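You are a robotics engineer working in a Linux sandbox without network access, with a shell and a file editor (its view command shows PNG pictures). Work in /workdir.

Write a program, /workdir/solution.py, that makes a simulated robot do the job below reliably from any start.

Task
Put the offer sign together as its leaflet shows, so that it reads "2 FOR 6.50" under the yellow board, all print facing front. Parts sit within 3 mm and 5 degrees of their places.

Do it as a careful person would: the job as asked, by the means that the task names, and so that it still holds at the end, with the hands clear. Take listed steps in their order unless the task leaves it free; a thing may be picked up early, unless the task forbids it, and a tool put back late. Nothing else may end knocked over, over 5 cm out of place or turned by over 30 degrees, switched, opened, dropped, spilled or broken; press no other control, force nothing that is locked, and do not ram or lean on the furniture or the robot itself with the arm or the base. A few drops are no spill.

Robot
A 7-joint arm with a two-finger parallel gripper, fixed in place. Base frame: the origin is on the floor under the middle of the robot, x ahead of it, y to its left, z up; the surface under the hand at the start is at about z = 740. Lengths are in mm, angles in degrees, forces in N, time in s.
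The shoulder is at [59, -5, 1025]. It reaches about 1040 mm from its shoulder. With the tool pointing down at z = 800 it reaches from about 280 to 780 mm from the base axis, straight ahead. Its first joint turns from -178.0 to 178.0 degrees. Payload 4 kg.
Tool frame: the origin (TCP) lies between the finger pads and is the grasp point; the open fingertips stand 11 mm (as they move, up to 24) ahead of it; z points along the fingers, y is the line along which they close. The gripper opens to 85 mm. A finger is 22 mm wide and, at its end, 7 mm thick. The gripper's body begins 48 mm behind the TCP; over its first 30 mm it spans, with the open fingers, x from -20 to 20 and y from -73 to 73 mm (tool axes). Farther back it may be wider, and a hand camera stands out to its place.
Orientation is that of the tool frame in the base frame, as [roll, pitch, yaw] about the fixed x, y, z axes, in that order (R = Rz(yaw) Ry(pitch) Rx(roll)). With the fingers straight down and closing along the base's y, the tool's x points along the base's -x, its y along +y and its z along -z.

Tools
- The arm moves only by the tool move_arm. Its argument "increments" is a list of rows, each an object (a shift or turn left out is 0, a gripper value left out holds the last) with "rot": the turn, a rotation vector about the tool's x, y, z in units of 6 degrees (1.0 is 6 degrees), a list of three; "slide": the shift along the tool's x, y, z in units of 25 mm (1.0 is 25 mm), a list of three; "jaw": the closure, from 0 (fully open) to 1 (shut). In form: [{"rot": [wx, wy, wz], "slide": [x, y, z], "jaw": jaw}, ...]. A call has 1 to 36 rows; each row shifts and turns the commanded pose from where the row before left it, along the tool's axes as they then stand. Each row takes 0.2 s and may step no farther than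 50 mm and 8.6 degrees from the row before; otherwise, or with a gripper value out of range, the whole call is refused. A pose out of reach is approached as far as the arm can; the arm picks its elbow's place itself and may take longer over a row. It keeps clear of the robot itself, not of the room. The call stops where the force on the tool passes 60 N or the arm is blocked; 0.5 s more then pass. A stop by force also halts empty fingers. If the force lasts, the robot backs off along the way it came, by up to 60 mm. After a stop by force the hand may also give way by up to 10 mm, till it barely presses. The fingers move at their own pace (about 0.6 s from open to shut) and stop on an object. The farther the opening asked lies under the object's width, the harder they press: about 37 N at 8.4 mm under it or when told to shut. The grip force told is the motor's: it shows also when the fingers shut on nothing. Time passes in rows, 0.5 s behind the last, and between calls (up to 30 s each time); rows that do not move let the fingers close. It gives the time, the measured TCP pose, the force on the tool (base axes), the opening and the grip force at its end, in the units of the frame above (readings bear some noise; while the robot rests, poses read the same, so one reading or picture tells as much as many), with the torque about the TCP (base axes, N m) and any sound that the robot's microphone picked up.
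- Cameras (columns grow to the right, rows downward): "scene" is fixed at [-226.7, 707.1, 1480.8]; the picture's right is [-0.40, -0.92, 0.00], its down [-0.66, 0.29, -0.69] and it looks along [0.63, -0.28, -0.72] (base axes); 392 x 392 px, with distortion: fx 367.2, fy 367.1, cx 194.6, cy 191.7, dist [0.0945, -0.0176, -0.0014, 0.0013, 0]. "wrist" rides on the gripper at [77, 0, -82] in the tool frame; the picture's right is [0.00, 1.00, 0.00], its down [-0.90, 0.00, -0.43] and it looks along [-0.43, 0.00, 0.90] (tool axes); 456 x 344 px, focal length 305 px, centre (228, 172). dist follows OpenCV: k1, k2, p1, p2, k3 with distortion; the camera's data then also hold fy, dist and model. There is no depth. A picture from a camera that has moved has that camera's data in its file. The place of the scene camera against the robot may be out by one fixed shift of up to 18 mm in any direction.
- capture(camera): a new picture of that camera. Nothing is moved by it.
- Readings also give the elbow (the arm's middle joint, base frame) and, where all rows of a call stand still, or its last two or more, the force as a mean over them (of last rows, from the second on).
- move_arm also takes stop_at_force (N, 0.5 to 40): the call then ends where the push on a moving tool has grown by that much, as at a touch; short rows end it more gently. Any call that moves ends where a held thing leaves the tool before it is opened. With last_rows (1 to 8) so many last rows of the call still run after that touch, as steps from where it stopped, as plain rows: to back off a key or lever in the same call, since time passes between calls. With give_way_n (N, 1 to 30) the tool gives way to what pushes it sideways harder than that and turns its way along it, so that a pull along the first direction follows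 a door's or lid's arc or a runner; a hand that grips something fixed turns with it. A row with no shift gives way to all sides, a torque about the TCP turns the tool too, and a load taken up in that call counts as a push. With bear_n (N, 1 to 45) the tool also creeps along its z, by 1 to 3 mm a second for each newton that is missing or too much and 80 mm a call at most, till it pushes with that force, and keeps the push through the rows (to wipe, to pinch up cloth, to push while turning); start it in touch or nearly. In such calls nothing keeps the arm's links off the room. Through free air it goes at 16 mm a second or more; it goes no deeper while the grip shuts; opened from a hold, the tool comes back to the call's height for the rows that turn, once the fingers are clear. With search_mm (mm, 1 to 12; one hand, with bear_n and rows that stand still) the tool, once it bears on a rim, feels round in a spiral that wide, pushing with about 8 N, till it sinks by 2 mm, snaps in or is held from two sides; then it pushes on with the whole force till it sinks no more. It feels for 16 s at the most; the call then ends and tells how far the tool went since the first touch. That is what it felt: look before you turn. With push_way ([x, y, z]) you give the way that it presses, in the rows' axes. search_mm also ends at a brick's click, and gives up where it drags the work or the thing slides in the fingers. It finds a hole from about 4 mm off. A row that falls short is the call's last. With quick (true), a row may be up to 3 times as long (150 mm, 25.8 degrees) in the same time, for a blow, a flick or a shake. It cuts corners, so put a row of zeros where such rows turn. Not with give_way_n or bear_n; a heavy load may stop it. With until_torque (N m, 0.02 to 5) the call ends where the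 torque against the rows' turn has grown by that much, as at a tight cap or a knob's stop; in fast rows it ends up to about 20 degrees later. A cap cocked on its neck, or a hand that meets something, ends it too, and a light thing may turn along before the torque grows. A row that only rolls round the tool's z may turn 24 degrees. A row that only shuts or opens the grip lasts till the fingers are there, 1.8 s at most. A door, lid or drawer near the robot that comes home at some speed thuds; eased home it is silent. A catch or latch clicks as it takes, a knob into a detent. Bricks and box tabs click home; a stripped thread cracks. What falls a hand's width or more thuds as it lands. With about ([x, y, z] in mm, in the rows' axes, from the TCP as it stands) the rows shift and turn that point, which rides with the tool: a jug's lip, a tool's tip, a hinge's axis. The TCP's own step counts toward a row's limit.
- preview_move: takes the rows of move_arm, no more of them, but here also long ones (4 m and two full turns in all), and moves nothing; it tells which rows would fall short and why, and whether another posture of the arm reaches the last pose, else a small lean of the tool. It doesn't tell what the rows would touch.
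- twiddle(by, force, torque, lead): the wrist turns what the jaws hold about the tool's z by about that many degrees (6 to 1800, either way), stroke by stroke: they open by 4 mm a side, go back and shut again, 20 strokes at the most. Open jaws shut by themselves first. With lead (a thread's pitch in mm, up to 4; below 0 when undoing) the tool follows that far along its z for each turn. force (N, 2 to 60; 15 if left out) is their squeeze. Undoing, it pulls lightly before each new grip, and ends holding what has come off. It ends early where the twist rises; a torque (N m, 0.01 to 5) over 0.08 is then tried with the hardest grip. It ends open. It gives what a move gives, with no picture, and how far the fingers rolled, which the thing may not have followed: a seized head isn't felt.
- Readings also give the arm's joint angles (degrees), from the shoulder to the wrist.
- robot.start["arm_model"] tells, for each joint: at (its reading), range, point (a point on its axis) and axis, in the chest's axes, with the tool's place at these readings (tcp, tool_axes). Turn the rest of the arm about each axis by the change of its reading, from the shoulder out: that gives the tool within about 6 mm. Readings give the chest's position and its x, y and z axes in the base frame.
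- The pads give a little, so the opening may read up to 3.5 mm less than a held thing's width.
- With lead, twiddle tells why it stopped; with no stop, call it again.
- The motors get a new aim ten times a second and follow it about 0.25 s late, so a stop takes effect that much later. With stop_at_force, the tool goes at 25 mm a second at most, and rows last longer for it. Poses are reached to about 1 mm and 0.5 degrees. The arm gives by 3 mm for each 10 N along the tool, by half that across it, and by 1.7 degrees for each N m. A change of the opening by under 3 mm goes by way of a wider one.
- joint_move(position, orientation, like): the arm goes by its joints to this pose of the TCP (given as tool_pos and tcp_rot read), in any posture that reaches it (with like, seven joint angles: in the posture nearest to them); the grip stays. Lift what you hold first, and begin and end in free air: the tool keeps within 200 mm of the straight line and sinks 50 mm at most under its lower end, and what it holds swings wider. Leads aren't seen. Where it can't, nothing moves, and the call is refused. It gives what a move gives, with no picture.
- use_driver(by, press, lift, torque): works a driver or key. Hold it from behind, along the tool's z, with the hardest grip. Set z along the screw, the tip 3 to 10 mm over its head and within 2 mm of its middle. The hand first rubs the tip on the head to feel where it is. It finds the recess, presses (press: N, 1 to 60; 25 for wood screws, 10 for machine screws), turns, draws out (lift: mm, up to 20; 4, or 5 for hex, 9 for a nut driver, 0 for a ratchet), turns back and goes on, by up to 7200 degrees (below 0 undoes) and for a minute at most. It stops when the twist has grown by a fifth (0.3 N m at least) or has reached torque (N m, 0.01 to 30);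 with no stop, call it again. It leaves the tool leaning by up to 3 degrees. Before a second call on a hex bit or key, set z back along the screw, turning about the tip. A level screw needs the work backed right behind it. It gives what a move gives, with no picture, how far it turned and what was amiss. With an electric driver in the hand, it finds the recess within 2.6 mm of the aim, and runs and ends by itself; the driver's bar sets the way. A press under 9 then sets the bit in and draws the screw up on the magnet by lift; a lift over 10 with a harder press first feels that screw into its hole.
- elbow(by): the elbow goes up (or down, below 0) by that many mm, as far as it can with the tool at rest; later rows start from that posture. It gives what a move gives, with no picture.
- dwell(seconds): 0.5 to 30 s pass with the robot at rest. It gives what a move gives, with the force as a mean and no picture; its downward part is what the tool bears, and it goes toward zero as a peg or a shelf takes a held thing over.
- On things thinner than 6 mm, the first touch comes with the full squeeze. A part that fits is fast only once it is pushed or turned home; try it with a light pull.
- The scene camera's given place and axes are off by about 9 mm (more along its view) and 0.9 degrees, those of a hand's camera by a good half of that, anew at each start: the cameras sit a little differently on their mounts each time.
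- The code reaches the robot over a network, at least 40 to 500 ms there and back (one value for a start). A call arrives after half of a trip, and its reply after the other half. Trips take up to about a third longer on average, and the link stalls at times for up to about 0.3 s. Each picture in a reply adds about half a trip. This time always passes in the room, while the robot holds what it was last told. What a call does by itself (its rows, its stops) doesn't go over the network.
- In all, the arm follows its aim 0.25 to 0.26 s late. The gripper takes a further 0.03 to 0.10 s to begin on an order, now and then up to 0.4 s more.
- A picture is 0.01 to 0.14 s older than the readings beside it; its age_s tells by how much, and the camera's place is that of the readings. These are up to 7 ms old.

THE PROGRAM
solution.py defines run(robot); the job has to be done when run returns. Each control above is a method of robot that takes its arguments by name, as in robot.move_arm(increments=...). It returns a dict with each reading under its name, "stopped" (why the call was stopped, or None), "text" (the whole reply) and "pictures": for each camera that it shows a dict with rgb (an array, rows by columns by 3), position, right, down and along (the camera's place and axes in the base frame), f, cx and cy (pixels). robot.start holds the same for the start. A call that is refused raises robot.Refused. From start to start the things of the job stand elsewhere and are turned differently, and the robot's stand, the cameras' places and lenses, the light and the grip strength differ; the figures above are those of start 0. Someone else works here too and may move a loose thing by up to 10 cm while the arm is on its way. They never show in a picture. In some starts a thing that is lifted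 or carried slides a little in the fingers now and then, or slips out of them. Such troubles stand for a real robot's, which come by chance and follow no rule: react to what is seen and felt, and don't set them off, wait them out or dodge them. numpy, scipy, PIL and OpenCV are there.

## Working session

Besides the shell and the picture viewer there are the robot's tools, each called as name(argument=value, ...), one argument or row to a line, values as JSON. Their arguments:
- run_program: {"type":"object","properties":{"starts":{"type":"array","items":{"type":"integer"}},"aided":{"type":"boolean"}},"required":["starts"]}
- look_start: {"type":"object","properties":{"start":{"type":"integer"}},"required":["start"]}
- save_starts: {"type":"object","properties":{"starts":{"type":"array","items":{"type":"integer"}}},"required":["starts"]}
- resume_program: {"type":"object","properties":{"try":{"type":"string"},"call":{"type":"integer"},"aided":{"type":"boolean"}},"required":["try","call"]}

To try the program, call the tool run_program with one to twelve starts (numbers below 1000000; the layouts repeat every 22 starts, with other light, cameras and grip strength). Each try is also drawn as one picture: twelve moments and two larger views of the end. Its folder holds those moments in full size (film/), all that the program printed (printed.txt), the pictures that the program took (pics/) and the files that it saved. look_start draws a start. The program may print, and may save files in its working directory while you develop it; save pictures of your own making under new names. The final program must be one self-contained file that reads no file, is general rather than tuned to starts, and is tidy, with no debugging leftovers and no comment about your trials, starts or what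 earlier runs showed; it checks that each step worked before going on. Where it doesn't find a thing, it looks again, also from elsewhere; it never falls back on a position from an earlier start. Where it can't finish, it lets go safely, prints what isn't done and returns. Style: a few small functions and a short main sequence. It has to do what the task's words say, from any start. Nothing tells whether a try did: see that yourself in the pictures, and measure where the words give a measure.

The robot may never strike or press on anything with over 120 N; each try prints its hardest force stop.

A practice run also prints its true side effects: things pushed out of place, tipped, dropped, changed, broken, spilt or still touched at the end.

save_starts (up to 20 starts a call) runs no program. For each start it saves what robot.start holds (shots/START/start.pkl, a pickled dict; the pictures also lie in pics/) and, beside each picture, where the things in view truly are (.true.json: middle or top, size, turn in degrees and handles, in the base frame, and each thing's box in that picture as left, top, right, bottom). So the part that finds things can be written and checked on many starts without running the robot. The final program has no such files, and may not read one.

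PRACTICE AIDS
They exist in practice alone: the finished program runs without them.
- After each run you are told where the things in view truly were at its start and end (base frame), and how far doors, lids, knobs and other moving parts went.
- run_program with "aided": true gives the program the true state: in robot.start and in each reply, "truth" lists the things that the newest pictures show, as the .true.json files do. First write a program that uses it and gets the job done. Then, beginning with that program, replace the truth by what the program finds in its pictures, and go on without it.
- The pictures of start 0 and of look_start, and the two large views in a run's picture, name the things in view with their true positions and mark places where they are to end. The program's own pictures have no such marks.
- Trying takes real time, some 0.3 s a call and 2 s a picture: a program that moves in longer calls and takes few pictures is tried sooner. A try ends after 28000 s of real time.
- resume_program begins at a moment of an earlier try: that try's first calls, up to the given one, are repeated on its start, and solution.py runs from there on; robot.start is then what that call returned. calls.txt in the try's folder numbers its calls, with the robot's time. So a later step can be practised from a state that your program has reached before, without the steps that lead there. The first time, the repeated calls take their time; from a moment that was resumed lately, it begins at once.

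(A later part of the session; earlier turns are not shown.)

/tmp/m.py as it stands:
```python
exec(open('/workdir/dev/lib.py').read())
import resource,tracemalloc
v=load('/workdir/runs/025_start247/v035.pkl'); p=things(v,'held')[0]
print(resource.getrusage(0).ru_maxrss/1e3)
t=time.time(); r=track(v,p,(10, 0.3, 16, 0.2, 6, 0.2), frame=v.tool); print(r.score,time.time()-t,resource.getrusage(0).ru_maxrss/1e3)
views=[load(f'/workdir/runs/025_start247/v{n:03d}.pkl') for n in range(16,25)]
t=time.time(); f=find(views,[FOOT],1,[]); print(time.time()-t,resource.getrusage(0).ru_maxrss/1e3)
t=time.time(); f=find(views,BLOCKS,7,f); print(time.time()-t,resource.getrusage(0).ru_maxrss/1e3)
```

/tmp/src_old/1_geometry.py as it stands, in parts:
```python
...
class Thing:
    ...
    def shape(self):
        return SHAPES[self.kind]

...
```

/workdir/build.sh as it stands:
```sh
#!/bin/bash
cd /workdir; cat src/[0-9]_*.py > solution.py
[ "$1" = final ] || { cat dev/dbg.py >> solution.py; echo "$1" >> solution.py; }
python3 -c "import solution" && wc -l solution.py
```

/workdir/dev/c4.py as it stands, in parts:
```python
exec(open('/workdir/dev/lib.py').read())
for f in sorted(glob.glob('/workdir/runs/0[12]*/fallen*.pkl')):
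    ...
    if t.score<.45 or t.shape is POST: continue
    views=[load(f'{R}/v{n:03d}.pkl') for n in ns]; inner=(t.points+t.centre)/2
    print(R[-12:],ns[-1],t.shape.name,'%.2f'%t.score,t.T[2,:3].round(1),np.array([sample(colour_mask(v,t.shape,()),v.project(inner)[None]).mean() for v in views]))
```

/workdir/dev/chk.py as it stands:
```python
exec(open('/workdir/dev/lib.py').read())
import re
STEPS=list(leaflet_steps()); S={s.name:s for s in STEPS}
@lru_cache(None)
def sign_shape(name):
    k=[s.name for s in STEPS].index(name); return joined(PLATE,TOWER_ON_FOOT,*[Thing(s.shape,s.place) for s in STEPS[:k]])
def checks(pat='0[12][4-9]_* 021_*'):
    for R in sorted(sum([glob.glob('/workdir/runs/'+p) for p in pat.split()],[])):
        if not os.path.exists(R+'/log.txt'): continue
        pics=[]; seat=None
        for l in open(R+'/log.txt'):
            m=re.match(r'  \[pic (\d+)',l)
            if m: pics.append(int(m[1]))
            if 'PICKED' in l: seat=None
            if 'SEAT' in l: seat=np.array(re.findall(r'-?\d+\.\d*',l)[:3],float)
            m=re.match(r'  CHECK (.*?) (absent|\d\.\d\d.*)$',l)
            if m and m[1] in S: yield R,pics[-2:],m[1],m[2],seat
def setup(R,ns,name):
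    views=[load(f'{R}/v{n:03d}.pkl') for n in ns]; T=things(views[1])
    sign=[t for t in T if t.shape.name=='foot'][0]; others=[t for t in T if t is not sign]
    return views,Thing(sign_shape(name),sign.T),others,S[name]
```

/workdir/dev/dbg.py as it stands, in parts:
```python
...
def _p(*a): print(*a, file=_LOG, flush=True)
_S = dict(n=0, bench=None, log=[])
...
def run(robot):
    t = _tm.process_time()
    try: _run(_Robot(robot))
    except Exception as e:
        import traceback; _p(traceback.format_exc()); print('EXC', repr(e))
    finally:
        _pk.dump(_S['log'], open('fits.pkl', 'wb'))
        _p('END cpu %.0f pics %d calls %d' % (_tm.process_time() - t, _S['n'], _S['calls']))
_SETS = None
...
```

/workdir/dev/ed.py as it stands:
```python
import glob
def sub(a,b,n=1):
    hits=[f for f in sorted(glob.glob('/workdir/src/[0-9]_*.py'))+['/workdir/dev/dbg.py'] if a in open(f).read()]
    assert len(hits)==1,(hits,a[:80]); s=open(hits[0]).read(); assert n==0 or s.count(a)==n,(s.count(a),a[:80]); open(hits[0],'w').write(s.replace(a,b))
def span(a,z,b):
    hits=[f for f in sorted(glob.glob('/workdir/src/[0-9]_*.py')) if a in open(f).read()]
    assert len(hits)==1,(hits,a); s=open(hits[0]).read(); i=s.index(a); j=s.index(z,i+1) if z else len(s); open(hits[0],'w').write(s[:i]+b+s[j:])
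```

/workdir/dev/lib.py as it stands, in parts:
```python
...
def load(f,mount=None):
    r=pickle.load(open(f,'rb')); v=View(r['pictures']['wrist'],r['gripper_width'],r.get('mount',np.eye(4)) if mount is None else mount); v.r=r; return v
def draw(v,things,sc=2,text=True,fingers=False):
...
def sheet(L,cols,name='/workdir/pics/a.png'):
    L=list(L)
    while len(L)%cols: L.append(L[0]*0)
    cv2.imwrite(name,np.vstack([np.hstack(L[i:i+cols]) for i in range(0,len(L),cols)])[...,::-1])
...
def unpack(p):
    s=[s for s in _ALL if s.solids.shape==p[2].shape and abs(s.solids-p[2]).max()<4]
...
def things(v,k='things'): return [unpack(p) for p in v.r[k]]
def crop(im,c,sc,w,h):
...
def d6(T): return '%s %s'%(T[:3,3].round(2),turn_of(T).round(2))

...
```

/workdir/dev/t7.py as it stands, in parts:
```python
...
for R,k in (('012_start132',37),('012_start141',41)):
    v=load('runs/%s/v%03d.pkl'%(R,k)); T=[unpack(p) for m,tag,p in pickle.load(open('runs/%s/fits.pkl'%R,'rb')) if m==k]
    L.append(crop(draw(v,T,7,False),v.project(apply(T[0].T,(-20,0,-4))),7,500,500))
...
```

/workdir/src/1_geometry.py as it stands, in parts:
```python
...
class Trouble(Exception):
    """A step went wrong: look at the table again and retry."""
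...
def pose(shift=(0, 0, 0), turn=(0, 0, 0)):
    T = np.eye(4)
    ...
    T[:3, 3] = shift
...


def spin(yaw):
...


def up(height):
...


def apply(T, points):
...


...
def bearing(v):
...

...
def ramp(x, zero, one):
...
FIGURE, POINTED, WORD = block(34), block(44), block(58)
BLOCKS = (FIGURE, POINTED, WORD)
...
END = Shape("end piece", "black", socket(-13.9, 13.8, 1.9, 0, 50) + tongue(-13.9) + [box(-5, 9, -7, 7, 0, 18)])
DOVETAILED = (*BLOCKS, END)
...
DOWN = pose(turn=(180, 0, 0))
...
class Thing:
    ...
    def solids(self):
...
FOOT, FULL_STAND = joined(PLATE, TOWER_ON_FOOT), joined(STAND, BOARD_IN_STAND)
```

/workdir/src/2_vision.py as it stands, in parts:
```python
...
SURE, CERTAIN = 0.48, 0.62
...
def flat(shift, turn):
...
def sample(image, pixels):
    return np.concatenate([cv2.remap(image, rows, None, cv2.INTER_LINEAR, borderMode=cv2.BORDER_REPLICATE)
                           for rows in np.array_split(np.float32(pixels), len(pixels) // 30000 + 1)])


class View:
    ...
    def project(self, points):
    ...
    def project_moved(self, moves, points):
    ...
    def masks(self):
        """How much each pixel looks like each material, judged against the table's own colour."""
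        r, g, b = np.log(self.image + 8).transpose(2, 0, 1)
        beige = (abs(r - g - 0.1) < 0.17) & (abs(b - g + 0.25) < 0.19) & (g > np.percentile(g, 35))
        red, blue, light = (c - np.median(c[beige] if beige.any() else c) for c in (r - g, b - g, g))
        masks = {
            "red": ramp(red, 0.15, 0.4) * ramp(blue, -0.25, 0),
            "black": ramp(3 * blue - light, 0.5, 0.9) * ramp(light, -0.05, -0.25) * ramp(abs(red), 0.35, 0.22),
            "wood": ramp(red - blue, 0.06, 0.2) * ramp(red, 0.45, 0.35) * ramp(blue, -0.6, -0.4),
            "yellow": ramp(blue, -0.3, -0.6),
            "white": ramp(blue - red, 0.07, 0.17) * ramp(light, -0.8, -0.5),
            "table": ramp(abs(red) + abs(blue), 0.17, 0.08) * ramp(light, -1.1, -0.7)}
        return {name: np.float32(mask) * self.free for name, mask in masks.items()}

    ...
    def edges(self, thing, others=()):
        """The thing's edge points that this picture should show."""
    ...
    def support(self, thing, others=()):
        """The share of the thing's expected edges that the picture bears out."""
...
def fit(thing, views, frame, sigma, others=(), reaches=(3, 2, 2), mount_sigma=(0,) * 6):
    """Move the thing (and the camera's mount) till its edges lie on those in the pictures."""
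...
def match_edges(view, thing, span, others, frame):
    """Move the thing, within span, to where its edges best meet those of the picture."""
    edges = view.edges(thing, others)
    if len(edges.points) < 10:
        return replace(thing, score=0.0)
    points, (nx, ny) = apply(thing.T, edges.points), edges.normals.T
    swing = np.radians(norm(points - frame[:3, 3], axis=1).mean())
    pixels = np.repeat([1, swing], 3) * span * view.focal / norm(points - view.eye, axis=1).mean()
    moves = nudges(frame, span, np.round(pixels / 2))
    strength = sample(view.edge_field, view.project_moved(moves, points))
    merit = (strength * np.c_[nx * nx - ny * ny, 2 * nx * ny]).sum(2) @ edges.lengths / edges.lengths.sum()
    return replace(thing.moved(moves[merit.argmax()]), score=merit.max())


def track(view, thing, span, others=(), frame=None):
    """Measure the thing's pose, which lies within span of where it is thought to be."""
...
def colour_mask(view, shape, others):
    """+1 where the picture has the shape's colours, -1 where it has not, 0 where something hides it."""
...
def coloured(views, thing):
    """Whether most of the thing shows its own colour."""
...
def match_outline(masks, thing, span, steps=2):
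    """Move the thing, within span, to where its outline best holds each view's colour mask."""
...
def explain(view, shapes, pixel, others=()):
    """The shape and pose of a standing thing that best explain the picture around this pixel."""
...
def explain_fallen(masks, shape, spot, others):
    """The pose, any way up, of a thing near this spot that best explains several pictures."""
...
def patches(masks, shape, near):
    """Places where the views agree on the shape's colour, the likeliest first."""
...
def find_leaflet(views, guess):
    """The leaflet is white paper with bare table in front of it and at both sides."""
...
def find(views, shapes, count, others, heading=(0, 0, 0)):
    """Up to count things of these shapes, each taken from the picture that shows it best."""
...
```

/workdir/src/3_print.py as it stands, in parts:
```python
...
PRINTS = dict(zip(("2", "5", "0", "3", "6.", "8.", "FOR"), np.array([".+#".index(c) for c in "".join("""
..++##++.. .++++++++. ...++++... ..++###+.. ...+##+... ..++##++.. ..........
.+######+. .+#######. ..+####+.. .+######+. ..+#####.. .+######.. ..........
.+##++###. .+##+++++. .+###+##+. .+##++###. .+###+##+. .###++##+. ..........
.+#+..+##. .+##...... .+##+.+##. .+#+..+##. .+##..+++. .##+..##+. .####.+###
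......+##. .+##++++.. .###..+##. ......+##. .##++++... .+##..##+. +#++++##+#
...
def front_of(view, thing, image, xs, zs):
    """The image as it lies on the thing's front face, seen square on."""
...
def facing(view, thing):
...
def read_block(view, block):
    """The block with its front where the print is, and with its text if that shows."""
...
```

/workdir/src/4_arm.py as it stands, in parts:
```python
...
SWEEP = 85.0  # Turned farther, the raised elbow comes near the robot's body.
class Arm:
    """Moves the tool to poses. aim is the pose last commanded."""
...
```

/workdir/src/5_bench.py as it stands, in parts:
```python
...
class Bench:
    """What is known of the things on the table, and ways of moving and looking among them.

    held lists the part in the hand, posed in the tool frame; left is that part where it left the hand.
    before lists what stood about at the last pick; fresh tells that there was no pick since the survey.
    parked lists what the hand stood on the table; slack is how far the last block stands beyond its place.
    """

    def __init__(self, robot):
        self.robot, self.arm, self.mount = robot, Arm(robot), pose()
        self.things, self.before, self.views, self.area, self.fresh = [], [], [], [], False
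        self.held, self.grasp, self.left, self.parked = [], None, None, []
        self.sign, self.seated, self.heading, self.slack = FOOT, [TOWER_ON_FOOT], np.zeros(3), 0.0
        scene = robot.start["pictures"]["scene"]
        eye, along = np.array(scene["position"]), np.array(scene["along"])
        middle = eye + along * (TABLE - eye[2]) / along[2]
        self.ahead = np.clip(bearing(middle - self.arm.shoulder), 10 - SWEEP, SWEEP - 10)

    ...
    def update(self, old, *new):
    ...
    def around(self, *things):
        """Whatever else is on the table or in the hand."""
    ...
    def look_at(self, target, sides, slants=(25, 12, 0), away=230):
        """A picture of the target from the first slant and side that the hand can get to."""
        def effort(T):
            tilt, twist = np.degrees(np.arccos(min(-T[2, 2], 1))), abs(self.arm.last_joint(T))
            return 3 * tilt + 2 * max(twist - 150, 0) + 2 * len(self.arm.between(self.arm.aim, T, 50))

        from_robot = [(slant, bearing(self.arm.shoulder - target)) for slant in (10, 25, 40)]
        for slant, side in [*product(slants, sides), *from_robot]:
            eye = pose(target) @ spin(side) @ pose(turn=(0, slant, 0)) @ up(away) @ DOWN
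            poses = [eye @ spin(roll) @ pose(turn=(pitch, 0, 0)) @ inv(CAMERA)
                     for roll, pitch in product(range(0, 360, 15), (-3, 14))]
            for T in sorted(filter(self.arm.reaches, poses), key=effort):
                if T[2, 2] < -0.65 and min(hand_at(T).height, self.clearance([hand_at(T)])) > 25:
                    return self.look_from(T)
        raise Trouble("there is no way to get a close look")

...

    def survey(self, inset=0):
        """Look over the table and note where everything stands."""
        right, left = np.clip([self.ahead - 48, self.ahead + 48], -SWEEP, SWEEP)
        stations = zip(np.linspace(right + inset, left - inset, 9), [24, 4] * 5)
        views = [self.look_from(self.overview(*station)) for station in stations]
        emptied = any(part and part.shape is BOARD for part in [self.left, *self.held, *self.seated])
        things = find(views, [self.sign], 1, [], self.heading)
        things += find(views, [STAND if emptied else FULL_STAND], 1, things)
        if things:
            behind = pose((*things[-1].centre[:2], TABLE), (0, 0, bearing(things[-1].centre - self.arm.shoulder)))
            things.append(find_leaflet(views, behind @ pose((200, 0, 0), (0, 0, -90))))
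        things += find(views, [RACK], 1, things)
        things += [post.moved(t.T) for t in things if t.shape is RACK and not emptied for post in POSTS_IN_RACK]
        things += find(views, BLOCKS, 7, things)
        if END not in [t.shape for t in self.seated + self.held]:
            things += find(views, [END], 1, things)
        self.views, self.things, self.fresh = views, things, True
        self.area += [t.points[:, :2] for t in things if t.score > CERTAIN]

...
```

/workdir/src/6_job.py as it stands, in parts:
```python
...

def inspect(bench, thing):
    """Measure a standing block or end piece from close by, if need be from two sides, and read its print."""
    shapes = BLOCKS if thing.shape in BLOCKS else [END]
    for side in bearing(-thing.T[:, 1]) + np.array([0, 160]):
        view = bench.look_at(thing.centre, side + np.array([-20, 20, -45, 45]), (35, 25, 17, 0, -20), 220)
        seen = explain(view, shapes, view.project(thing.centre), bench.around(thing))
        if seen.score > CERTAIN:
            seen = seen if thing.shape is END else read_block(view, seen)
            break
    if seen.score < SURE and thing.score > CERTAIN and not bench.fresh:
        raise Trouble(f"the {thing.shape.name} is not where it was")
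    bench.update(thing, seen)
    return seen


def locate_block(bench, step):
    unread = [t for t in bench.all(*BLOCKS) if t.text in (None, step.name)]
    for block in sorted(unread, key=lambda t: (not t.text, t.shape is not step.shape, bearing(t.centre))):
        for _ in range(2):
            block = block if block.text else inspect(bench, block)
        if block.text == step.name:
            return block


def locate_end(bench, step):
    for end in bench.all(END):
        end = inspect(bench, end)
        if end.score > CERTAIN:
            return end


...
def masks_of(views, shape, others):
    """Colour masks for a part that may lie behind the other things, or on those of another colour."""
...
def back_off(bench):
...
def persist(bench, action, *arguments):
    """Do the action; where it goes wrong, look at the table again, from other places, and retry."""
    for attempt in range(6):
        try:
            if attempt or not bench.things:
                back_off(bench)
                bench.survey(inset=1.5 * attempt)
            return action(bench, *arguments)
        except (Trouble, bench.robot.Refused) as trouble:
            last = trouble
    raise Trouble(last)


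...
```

View /workdir/pics/a.png

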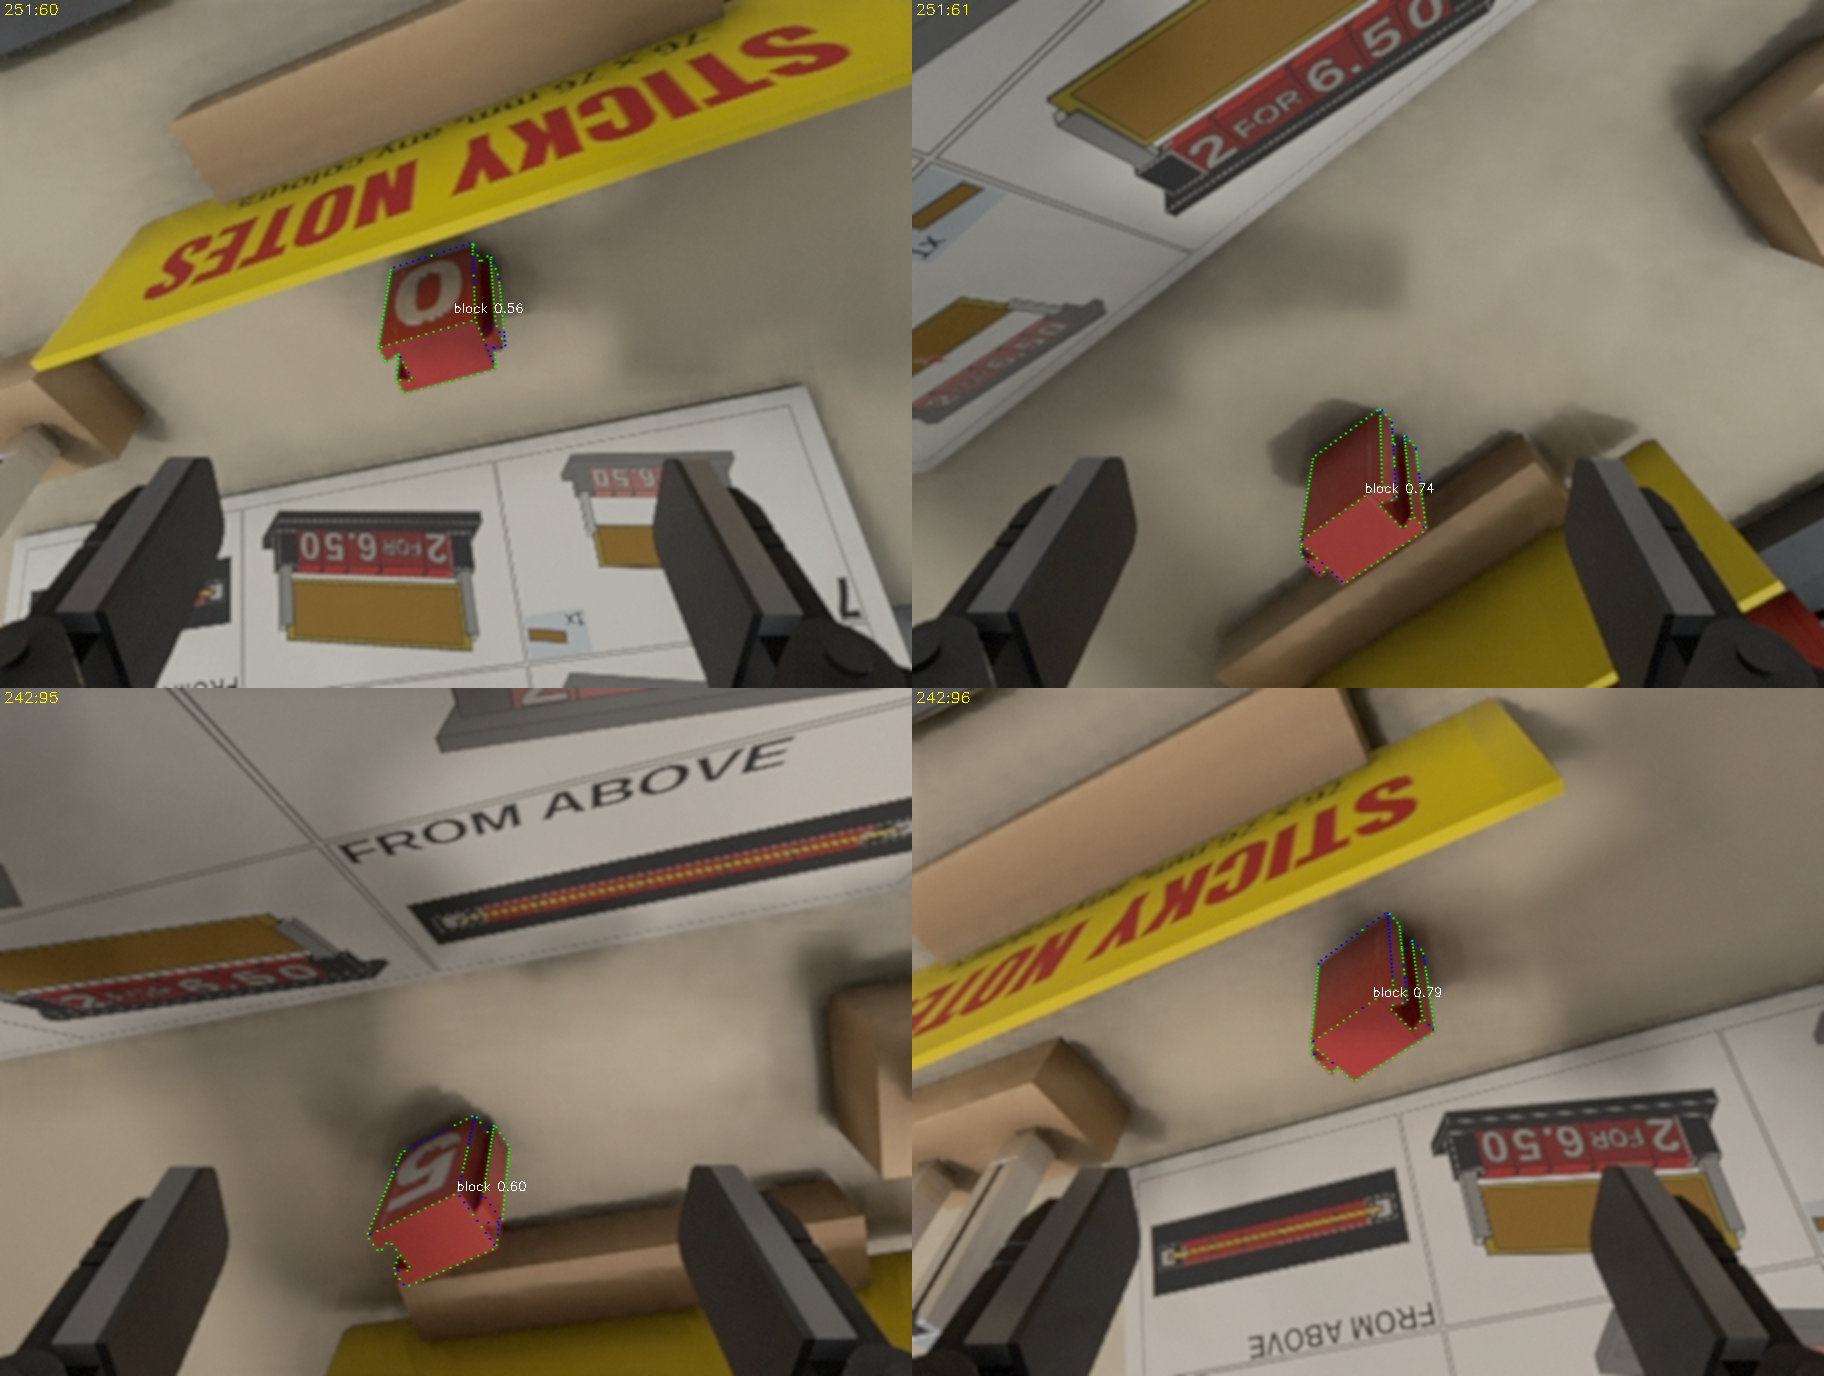

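```bash
cd /workdir && cat > dev/c5.py <<'EOF'
exec(open('/workdir/dev/lib.py').read())
rows=[];L=[]
for R in sorted(glob.glob('/workdir/runs/02[1-9]_*')):
    if not os.path.exists(R+'/fits.pkl'): continue
    for n,tag,p in pickle.load(open(R+'/fits.pkl','rb')):
        if tag!='explain': continue
        v=load(f'{R}/v{n:03d}.pkl'); t=unpack(p); o=[x for x in things(v) if norm(x.centre-t.centre)>15]
        e=v.support(t,o); m=colour_mask(v,t.shape,o); ol=match_outline({v:m},t,flat(0,0)).score
        ol0=match_outline({v:colour_mask(v,t.shape,[])},t,flat(0,0)).score
        lk=[]
        if t.shape in BLOCKS and facing(v,t)>.2:
            left = 2 - t.shape.solids[..., 0].max()
            face = front_of(v, t, v.image, left + np.arange(0, 30, 0.5), np.arange(43, 4, -0.5))
            ink = cv2.resize(face[..., 1], (10, 13), interpolation=cv2.INTER_AREA)
            lk=sorted([(round(float(np.corrcoef(ink.ravel(), c.ravel())[0, 1]),2), x) for x,c in PRINTS.items()])[::-1][:2]
        rows.append((R[-3:],n,t.shape.name,round(float(t.score),2),round(float(e),2),round(float(ol),2),round(float(ol0),2),lk))
        if t.score<.64 and len(L)<16:
            L+= [crop(draw(v,[t],2,False),v.project(t.centre),2,240,240),crop(cv2.resize(np.uint8(127+127*m),None,fx=2,fy=2)[...,None].repeat(3,2),v.project(t.centre),2,240,240)] if not(rows[-2][0]==rows[-1][0] and R[-3:] in('242','251') and n not in(60,95)) else []
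print(len(rows))
for r in sorted(rows,key=lambda r:r[3])[:45]:
    if r[0] not in ('242','251') or r[1] in (60,95): print(*r)
print('lowest likeness'); 
for r in sorted([r for r in rows if r[-1]],key=lambda r:r[-1][0][0])[:8]: print(*r)
print('second',max(r[-1][1] for r in rows if r[-1]), 'edge min',np.sort([r[4] for r in rows])[:20])
sheet(L,6)
EOF
python3 dev/c5.py
```

```text
398
237 128 block 0.09 0.18 -0.0 -0.0 []
237 61 end piece 0.43 0.64 0.23 0.23 []
237 139 block 0.52 0.38 0.36 0.66 []
237 151 block 0.53 0.42 0.36 0.65 []
237 71 end piece 0.55 0.64 0.46 0.46 []
237 138 block 0.55 0.34 0.75 0.75 []
237 150 block 0.56 0.36 0.75 0.75 []
251 60 block 0.56 0.66 0.46 0.48 [(0.85, '0'), (0.62, '8.')]
229 73 block 0.59 0.7 0.49 0.5 [(0.86, '0'), (0.64, '8.')]
229 50 block 0.6 0.72 0.48 0.49 [(0.86, '0'), (0.62, '6.')]
242 95 block 0.6 0.63 0.57 0.68 [(0.92, '5'), (0.71, '6.')]
253 30 block 0.6 0.66 0.54 0.54 [(0.9, '2'), (0.62, '3')]
228 168 block 0.61 0.7 0.52 0.83 [(0.95, '8.'), (0.83, '6.')]
229 42 block 0.61 0.72 0.5 0.5 [(0.87, '0'), (0.63, '8.')]
229 43 block 0.61 0.71 0.51 0.52 [(0.87, '0'), (0.63, '6.')]
229 74 block 0.61 0.72 0.49 0.51 [(0.89, '0'), (0.65, '6.')]
231 29 block 0.61 0.75 0.48 0.48 [(0.9, '2'), (0.62, '3')]
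229 49 block 0.62 0.71 0.52 0.53 [(0.9, '0'), (0.65, '6.')]
231 28 block 0.62 0.73 0.51 0.51 [(0.91, '2'), (0.63, '3')]
lowest likeness
251 101 block 0.57 0.67 0.48 0.5 [(0.83, '0'), (0.62, '8.')]
251 60 block 0.56 0.66 0.46 0.48 [(0.85, '0'), (0.62, '8.')]
251 116 block 0.57 0.65 0.49 0.51 [(0.85, '0'), (0.63, '8.')]
251 148 block 0.57 0.67 0.47 0.48 [(0.85, '0'), (0.63, '8.')]
229 50 block 0.6 0.72 0.48 0.49 [(0.86, '0'), (0.62, '6.')]
229 73 block 0.59 0.7 0.49 0.5 [(0.86, '0'), (0.64, '8.')]
251 62 block 0.57 0.65 0.48 0.49 [(0.86, '0'), (0.62, '8.')]
251 86 block 0.59 0.69 0.49 0.5 [(0.86, '0'), (0.61, '8.')]
second (0.84, '6.') edge min [0.18 0.34 0.36 0.38 0.42 0.54 0.54 0.54 0.57 0.57 0.57 0.58 0.59 0.59 0.59 0.59 0.6  0.6  0.61 0.61]
```

View /workdir/pics/a.png

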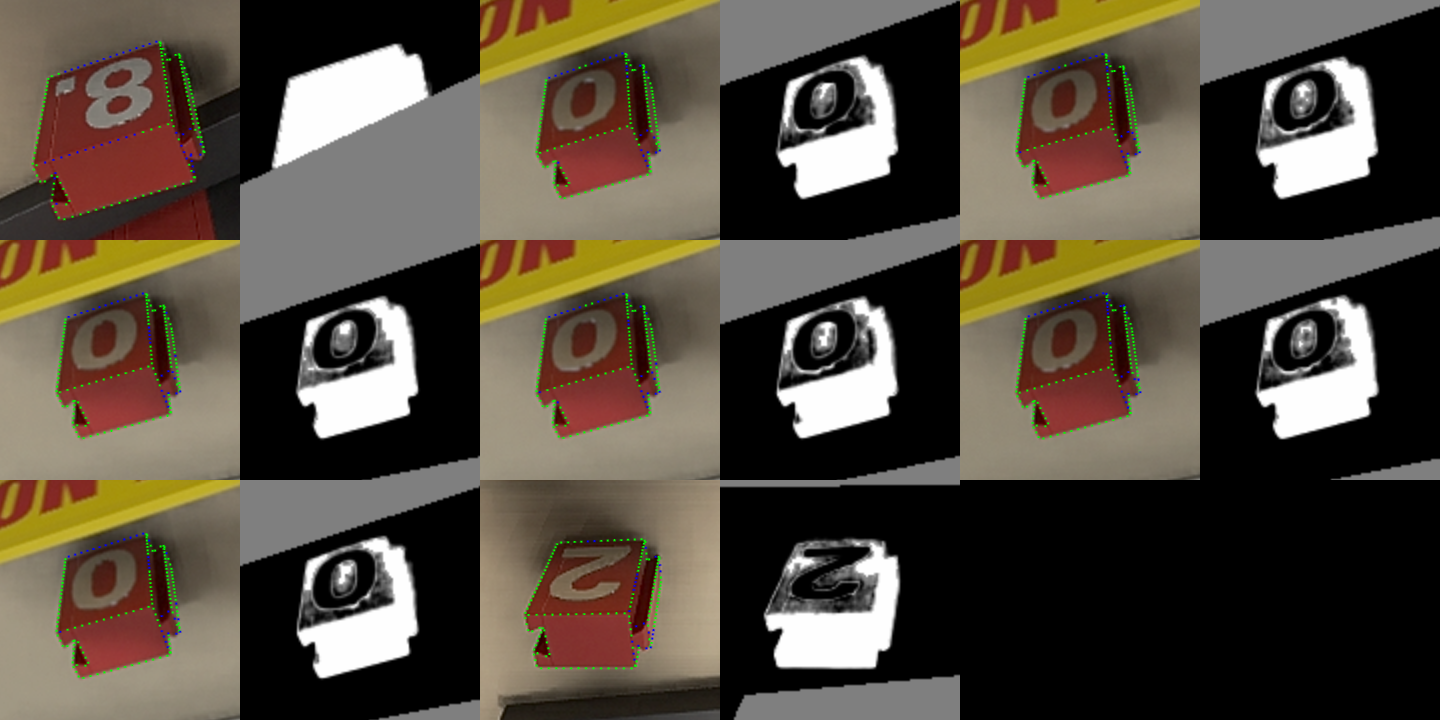

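```bash
cd /workdir && cat > /tmp/e.py <<'EOF'
exec(open('dev/ed.py').read())
sub('ramp(red, 0.15, 0.4) * ramp(blue, -0.25, 0)','ramp(red, 0.15, 0.4) * ramp(blue + 0.35 * red, -0.11, 0.14)')
span('def inspect(','def locate_block(','''def inspect(bench, thing):
    """Measure a standing block or end piece from close by, if need be from two sides, and read its print."""
    shapes, others = BLOCKS if thing.shape in BLOCKS else [END], bench.around(thing)
    for side in bearing(-thing.T[:, 1]) + np.array([0, 160]):
        view = bench.look_at(thing.centre, side + np.array([-20, 20, -45, 45]), (35, 25, 17, 0, -20), 220)
        seen = explain(view, shapes, view.project(thing.centre), others)
        seen.score = view.support(seen, others) * coloured([view], seen)
        if seen.score > SURE:
            seen = seen if thing.shape is END else read_block(view, seen)
            break
    if seen.score < SURE and thing.score > CERTAIN and not bench.fresh:
        raise Trouble(f"the {thing.shape.name} is not where it was")
    bench.update(thing, seen)
    return seen


''')
sub('''        if end.score > CERTAIN:
''','''        if end.score > SURE:
''')
sub('''    strength = sample(view.edge_field, view.project_moved(moves, points))
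    merit = (strength * np.c_[nx * nx - ny * ny, 2 * nx * ny]).sum(2) @ edges.lengths / edges.lengths.sum()
''','''    weights = np.c_[nx * nx - ny * ny, 2 * nx * ny] * edges.lengths[:, None] / edges.lengths.sum()
    merit = np.concatenate([np.tensordot(sample(view.edge_field, view.project_moved(some, points)), weights)
                            for some in np.array_split(moves, len(moves) // 400 + 1)])
''')
sub('''    return np.concatenate([cv2.remap(image, rows, None, cv2.INTER_LINEAR, borderMode=cv2.BORDER_REPLICATE)
                           for rows in np.array_split(np.float32(pixels), len(pixels) // 30000 + 1)])
''','''    return cv2.remap(image, np.float32(pixels), None, cv2.INTER_LINEAR, borderMode=cv2.BORDER_REPLICATE)
''')
sub('''            eye = pose(target) @ spin(side) @ pose(turn=(0, slant, 0)) @ up(away) @ DOWN
''','''            eye = pose(target) @ spin(side + self.swing) @ pose(turn=(0, slant, 0)) @ up(away + self.swing) @ DOWN
''')
sub('''    def survey(self, inset=0):
        """Look over the table and note where everything stands."""
        right, left = np.clip([self.ahead - 48, self.ahead + 48], -SWEEP, SWEEP)
        stations = zip(np.linspace(right + inset, left - inset, 9), [24, 4] * 5)
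''','''    def survey(self):
        """Look over the table and note where everything stands."""
        right, left = np.clip([self.ahead - 48, self.ahead + 48], -SWEEP, SWEEP)
        inset = abs(self.swing) / 4
        stations = zip(np.linspace(right + inset, left - inset, 9), [24, 4] * 5)
''')
sub('''    for attempt in range(6):
        try:
            if attempt or not bench.things:
                back_off(bench)
                bench.survey(inset=1.5 * attempt)
''','''    for bench.swing in (0, 6, -12, 18, 24, 30):
        try:
            if bench.swing or not bench.things:
                back_off(bench)
                bench.survey()
''')
sub('''        self.robot, self.arm, self.mount = robot, Arm(robot), pose()
''','''        self.robot, self.arm, self.mount, self.swing = robot, Arm(robot), pose(), 0
''')
sub('''how far the last block stands beyond its place.
''','''how far the last block stands beyond its place.
    swing moves all viewpoints a little, so that a second try sees things from elsewhere.
''')
sub("_p('END cpu %.0f pics %d calls %d' % (_tm.process_time() - t, _S['n'], _S['calls']))","import resource; _p('END cpu %.0f pics %d calls %d rss %d' % (_tm.process_time() - t, _S['n'], _S['calls'], resource.getrusage(0).ru_maxrss / 1e3))")
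EOF
python3 /tmp/e.py && ./build.sh && cat >> /tmp/m.py <<'EOF'
def M(tag): print(tag,round(time.time()-t,1),resource.getrusage(0).ru_maxrss/1e3)
t=time.time(); find_leaflet(views,pose((500,700,740),(0,0,-40))); M('leaflet')
t=time.time(); m=masks_of(views,FIGURE,[]); patches(m,FIGURE,np.array([300,400,760.])); M('patches')
for f in ['/workdir/runs/019_start208/fallen137.pkl','/workdir/runs/021_start228/fallen061.pkl']:
    ns,p,spot,o=pickle.load(open(f,'rb')); o=[unpack(x) for x in o]; p=unpack(p); vs=[load(os.path.dirname(f)+f'/v{n:03d}.pkl') for n in ns]
    t=time.time(); r=explain_fallen(masks_of(vs,p.shape,o),p.shape,spot,o); M('fallen %.2f'%r.score)
EOF
python3 /tmp/m.py; python3 dev/c5.py | head -16; grep -n "sample(" src/*.py | cut -c1-170; head -c 1500 dev/t3.py
```

```text
1484 solution.py
89.476
0.614860433875611 0.38444089889526367 125.868
5.04604959487915 192.536
8.010955333709717 193.236
leaflet 1.3 304.556
patches 0.1 304.556
fallen 0.88 10.6 304.556
fallen 0.69 12.1 304.556
398
237 128 block 0.09 0.18 -0.0 -0.0 []
237 61 end piece 0.43 0.64 0.23 0.23 []
237 139 block 0.52 0.38 0.37 0.66 []
237 151 block 0.53 0.42 0.37 0.66 []
237 71 end piece 0.55 0.64 0.46 0.46 []
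237 138 block 0.55 0.34 0.75 0.75 []
237 150 block 0.56 0.36 0.76 0.76 []
251 60 block 0.56 0.66 0.65 0.67 [(0.85, '0'), (0.62, '8.')]
229 73 block 0.59 0.7 0.66 0.67 [(0.86, '0'), (0.64, '8.')]
229 50 block 0.6 0.72 0.67 0.67 [(0.86, '0'), (0.62, '6.')]
242 95 block 0.6 0.63 0.6 0.71 [(0.92, '5'), (0.71, '6.')]
253 30 block 0.6 0.66 0.66 0.66 [(0.9, '2'), (0.62, '3')]
228 168 block 0.61 0.7 0.53 0.84 [(0.95, '8.'), (0.83, '6.')]
229 42 block 0.61 0.72 0.68 0.68 [(0.87, '0'), (0.63, '8.')]
229 43 block 0.61 0.71 0.67 0.68 [(0.87, '0'), (0.63, '6.')]
src/2_vision.py:24:def sample(image, pixels):
src/2_vision.py:113:        colour = sum(sample(self.image, across + k * along) for k in (-1.5, -0.5, 0.5, 1.5)) / 4
src/2_vision.py:171:    merit = np.concatenate([np.tensordot(sample(view.edge_field, view.project_moved(some, points)), weights)
src/2_vision.py:196:    return sum(sample(colour_mask(view, thing.shape, ()), view.project(inner)[None]).sum() for view in views) > 0
src/2_vision.py:205:        merit += sample(mask, view.project_moved(moves, cloud)) @ weights / len(masks)
src/2_vision.py:256:    votes = np.array([[sample(mask, view.project(level)) for level in grid] for view, mask in masks.items()])
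src/2_vision.py:284:        merit = sum(sample(view.masks["white"] - view.masks["table"],
src/2_vision.py:292:    found, guesses = [], [(thing.score + 0.3 * sample(view.free, view.project(thing.points)[None]).mean(), thing)
src/3_print.py:23:    return sample(image, view.project(apply(thing.T, np.dstack([x, 0 * x - thing.shape.size[1] / 2, z]))))
src/6_job.py:202:        bare, seen = np.sum([[sample(mask, view.project(spot + patch)[None]).sum()
exec(open('/workdir/dev/lib.py').read())
class R: start=pickle.load(open('shots/16/start.pkl','rb'))
b=Bench(R)
V=[load(f) for f in sorted(glob.glob('runs/010_start16/v*.pkl'))]
t0=time.time(); b.things=find_all(V,b.ahead,FOOT,False); print(time.time()-t0)
for t in b.things: print(t.shape.name,t.centre,t.score)
class A: pass
def go(*g,**k):
    print([x[:3,3] for x in g],'lean',np.degrees(np.arccos(-g[-1][2,2])).round(),b.arm.reaches(g[-1])); b.arm.aim=g[-1]
b.arm.go=go; b.snap=lambda:0
for st in [(-30,500),(0,450),(0,680)]: b.overview(*st)
print(V[0].tool, b.arm.aim)
f=b.the(FOOT); t0=time.time()
for a in (-135,-45,45,135): b.look_at(f.centre,[bearing(f.centre-b.arm.shoulder)+a],away=270)
print(time.time()-t0)
```

```bash
cd /workdir && for s in 243 244 245 246 248 249 250 252 253; do echo "== $s dabs $(grep -c shift runs/025_start$s/log.txt) slack $(grep shift runs/025_start$s/log.txt | sed 's/.*slack//' | uniq | tr -d '\n')"; grep "TROUBLE\|FALLEN\|absent\|CRAMPED\|EXTRA\|joint_move" runs/025_start$s/log.txt | cut -c1-160; grep CHECK runs/025_start$s/log.txt | grep -v absent | sed 's/.*CHECK//; s/\] \[.*/]/' | tr -d '\n'; echo; done
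cat > dev/c6.py <<'EOF'
exec(open('/workdir/dev/lib.py').read())
for R in sorted(glob.glob('/workdir/runs/02[45]_*'))[int(sys.argv[1])::2]:
    views=[load(f'{R}/v{n:03d}.pkl') for n in range(16,25)]; T=things(load(f'{R}/v025.pkl'))
    o=[t for t in T if t.shape not in DOVETAILED]; old=[t for t in T if t.shape in BLOCKS]
    new=find(views,BLOCKS,9,o)
    print(R[-3:],len(old),len(new),np.array([t.score for t in new]),'mismatch',[(t.centre,t.score) for t in new if not any(u.shape is t.shape and norm(u.centre-t.centre)<4 for u in old)])
EOF
python3 dev/c6.py 0 & python3 dev/c6.py 1; wait
```

```text
== 243 dabs 17 slack  0.0 -0.2 0.8 -1.0 0.5 -0.0
 2 0.78 [-0.2 -0.3  0.5] FOR 0.74 [-0.2 -0.8  0.2] 6. 0.74 [ 0.8 -0.3  0.4] 5 0.70 [-1.  -0.2  1. ] 0 0.72 [ 0.5 -0.1  0.6] end piece 0.71 [-0.2  0.4 -0.6] left post 0.79 [-0.1  0.1  0.1] right post 0.75 [ 3.2 -0.3  1. ] right post 0.74 [ 2.4 -0.2  0.7] board 0.87 [0.  0.3 0.6]
== 244 dabs 14 slack  0.0 0.3 0.7 1.2 -0.5 1.0 0.0 -0.0 0.0
 2 0.70 [ 0.3 -0.   0.5] FOR 0.70 [ 0.7 -0.1  0.5] 6. 0.67 [1.2 0.3 1. ] 5 0.68 [-0.5 -0.4  0.8] 0 0.72 [ 1.  -0.4  0.3] end piece 0.59 [ 1.2 -0.3  0.4] left post 0.72 [-0.4  0.2  0.8] right post 0.75 [-1.1  0.2  1. ] board 0.92 [ 0.  -0.3  0.5]
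== 245 dabs 9 slack  0.0 0.1 -0.9 0.0 -0.5 -0.0 0.0 -0.0
TROUBLE the arm stopped on its way (stopped in row 1: the held thing left the tool; the commanded pose is now the measured one) call 183
  CHECK 0 absent
  FALLEN block34 0.66 pics [62, 63, 64, 65] [184.42 614.81 751.39] up [ 0.  1. -0.]
  FALLEN block34 0.69 pics [68, 69, 70, 71] [228.29 593.15 751.42] up [ 0.01 -1.    0.01]
 2 0.81 [0.  0.  0.6] FOR 0.79 [0.1 0.2 0.1] 6. 0.72 [-0.9  0.2 -0.1] 5 0.67 [0.  0.5 0.3] 0 0.71 [-0.5  0.7  0. ] end piece 0.67 [-0.3  0.4  0.1] left post 0.78 [0.  0.2 0.5] right post 0.81 [1.7 0.1 0. ] board 0.91 [-0.   0.7  0.8]
== 246 dabs 13 slack  0.0 -0.2 -0.1 -0.7 -0.3 0.0 -0.0
TROUBLE the arm stopped on its way (stopped in row 13: the held thing left the tool; the commanded pose is now the measured one) call 161
  CHECK 5 absent
  FALLEN block34 0.64 pics [59, 60, 61, 62] [209.2  676.31 760.42] up [-1.   -0.01 -0.  ]
  FALLEN block34 0.64 pics [65, 66, 67, 68] [158.19 629.7  760.23] up [-1.    0.01 -0.  ]
TROUBLE the arm stopped on its way (stopped in row 1: the held thing left the tool; the commanded pose is now the measured one) call 230
  CHECK 5 absent
  FALLEN block34 0.59 pics [81, 82, 83, 84] [132.55 628.7  760.36] up [-1.   -0.01  0.  ]
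 2 0.80 [-0.2 -0.3  0.3] FOR 0.77 [-0.1 -0.5  1.2] 6. 0.74 [-0.7  0.4  0.5] 5 0.70 [-0.7 -0.3  0.8] 0 0.71 [-0.3  0.1  0.3] end piece 0.67 [ 0.  -0.   0.3] left post 0.72 [-0.3 -0.3  1.1] right post 0.75 [ 2.3 -0.3  0.6] board 0.89 [-0.   0.3  1.1]
== 248 dabs 12 slack  0.0 0.5 0.6 0.9 -0.0 0.0 -0.0 0.0
 2 0.72 [0.  0.4 0.1] FOR 0.78 [ 0.5 -0.4 -0.1] 6. 0.70 [ 0.6 -0.2  0. ] 5 0.68 [0.9 0.4 0.4] 0 0.65 [-0.   0.2  0.7] end piece 0.59 [0.1 0.5 0.1] left post 0.64 [-0.  -0.1  0. ] right post 0.76 [-0.4 -0.1  0.9] board 0.86 [-0.  -0.4  0.5]
== 249 dabs 16 slack  0.0 0.3 -0.1 0.8 -1.1 -0.0 0.0 -0.0
 2 0.66 [ 0.3 -0.3  1.5] FOR 0.63 [-0.1 -0.   1.3] 6. 0.62 [0.8 0.2 1.2] 5 0.61 [-1.1  0.1  0.6] 0 0.68 [-1.1  0.2  0. ] end piece 0.58 [-0.8 -0.6  0.1] left post 0.56 [0.2 0.1 0.2] right post 0.62 [1.  0.5 0.1] board 0.82 [-0.   0.4  0.9]
== 250 dabs 11 slack  0.0 -0.2 0.4 1.3 0.1 0.0
 2 0.74 [-0.2  0.3 -0.2] FOR 0.76 [ 0.4 -0.6 -0.3] 6. 0.69 [ 1.3 -0.2  0.1] 5 0.67 [ 1.3 -0.3 -0.3] 0 0.71 [ 0.1 -0.5 -0.4] end piece 0.65 [ 0.8 -0.3 -0.3] left post 0.72 [ 0.3 -0.4  0.6] right post 0.73 [-1.  -0.3  0.1] board 0.71 [-0.   0.   1.6]
== 252 dabs 14 slack  0.0 -0.1 -0.2 -0.5 -0.7 0.2 -0.0 0.0 -0.0
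TROUBLE the arm stopped on its way (stopped in row 30: the held thing left the tool; the commanded pose is now the measured one) call 75
  CHECK 2 absent
  FALLEN block34 0.69 pics [41, 42, 43, 44] [272.   537.34 768.66] up [ 0.   -1.    0.01]
  FALLEN block34 0.64 pics [47, 48, 49, 50] [256.05 351.99 751.77] up [-0.01 -1.    0.01]
 2 0.81 [-0.1 -0.1 -0.1] FOR 0.73 [-0.2  0.5  0.8] 6. 0.71 [-0.5 -0.1  1.3] 5 0.76 [-0.7  0.1  1.2] 0 0.75 [0.2 0.4 1. ] end piece 0.69 [-0.6  0.2  0. ] left post 0.74 [ 0.  -0.1  0.1] right post 0.74 [3.1 0.  0.5] right post 0.78 [ 1.3 -0.3  0.3] board 0.91 [ 0.  -0.1  1.3]
== 253 dabs 9 slack  0.0 0.1 -0.0 0.5 -0.5 -1.2 0.0 -0.0
  FALLEN block34 0.68 pics [35, 36, 37, 38] [231.9  637.1  765.69] up [ 0.   -0.01  1.  ]
 2 0.71 [ 0.1 -0.6  1.4] FOR 0.70 [-0.  -0.5  1.2] 6. 0.69 [ 0.5 -0.4  1.1] 5 0.67 [-0.5 -0.2  0.5] 0 0.66 [-1.2 -0.2  0.9] end piece 0.69 [ 0.7  0.4 -0.1] left post 0.69 [-0.1 -0.2  0.5] right post 0.74 [1.5 0.2 0.8] board 0.77 [ 0.  -1.3  1.7]
232 7 7 [0.86 0.86 0.85 0.84 0.83 0.83 0.8 ] mismatch []
234 7 7 [0.85 0.84 0.83 0.83 0.83 0.8  0.74] mismatch []
236 7 7 [0.86 0.84 0.83 0.82 0.8  0.79 0.78] mismatch []
238 7 7 [0.81 0.8  0.8  0.79 0.76 0.75 0.73] mismatch []
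240 7 7 [0.85 0.84 0.83 0.82 0.82 0.75 0.72] mismatch []
242 7 7 [0.8  0.8  0.79 0.77 0.76 0.75 0.71] mismatch []
244 7 7 [0.83 0.82 0.81 0.78 0.74 0.72 0.72] mismatch []
246 7 7 [0.8  0.8  0.79 0.78 0.77 0.71 0.67] mismatch []
248 7 7 [0.84 0.81 0.81 0.8  0.78 0.76 0.74] mismatch []
250 7 7 [0.8  0.8  0.79 0.79 0.77 0.77 0.71] mismatch []
252 7 7 [0.84 0.83 0.83 0.82 0.8  0.79 0.76] mismatch []
233 7 7 [0.83 0.81 0.8  0.78 0.78 0.77 0.77] mismatch []
235 7 7 [0.85 0.81 0.81 0.79 0.77 0.75 0.7 ] mismatch []
237 7 7 [0.85 0.82 0.81 0.8  0.79 0.76 0.75] mismatch []
239 7 7 [0.84 0.82 0.81 0.79 0.78 0.77 0.72] mismatch []
241 7 7 [0.86 0.85 0.84 0.83 0.82 0.82 0.81] mismatch []
243 7 7 [0.85 0.84 0.84 0.84 0.83 0.82 0.75] mismatch []
245 7 7 [0.83 0.83 0.82 0.81 0.8  0.78 0.76] mismatch []
247 7 7 [0.87 0.84 0.83 0.83 0.83 0.82 0.8 ] mismatch []
249 7 7 [0.81 0.8  0.77 0.77 0.76 0.75 0.72] mismatch []
251 7 7 [0.83 0.79 0.78 0.76 0.74 0.71 0.71] mismatch []
253 7 7 [0.82 0.81 0.79 0.78 0.78 0.77 0.74] mismatch []
```

```bash
cd /workdir && cat > dev/c2.py <<'EOF'
exec(open('/workdir/dev/chk.py').read())
L=[]
for R,ns,name,res,seat in checks('025_start243 025_start252'):
    if name!='right post' or not res[6:10].strip().startswith('3'): continue
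    views,sign,others,step=setup(R,ns,name)
    part=Thing(step.shape,sign.T@step.place); s0=sign
    sign=track(views[1],sign,flat(8,2),others+[part],part.T)
    seated=[Thing(s.shape,sign.T@s.place) for s in STEPS[:8]]
    foot=fit(Thing(FOOT,sign.T),views,part.T,flat(2,1),others+seated,(4,3,2))
    print(seat,'sign',sign.score,d6(inv(s0.T)@sign.T), 'foot',d6(inv(s0.T)@foot.T))
    for v in views:
        L.append(crop(draw(v,[Thing(sign_shape('board'),foot.T)],5,False),v.project(apply(foot.T,(119,0,45))),5,800,700))
sheet(L,2)
EOF
python3 dev/c2.py
```

```text
[ 1.1 -0.9  0.2] sign 0.7408003658307485 [-0.93 -0.25  0.  ] [ 0.   0.  -0.1] foot [ 2.02 -0.1   0.  ] [ 0.    0.   -0.08]
[ 0.8 -0.6  2. ] sign 0.7466848403484264 [-0.73  0.07  0.  ] [0. 0. 0.] foot [1.4  0.14 0.  ] [ 0.    0.   -0.05]
```

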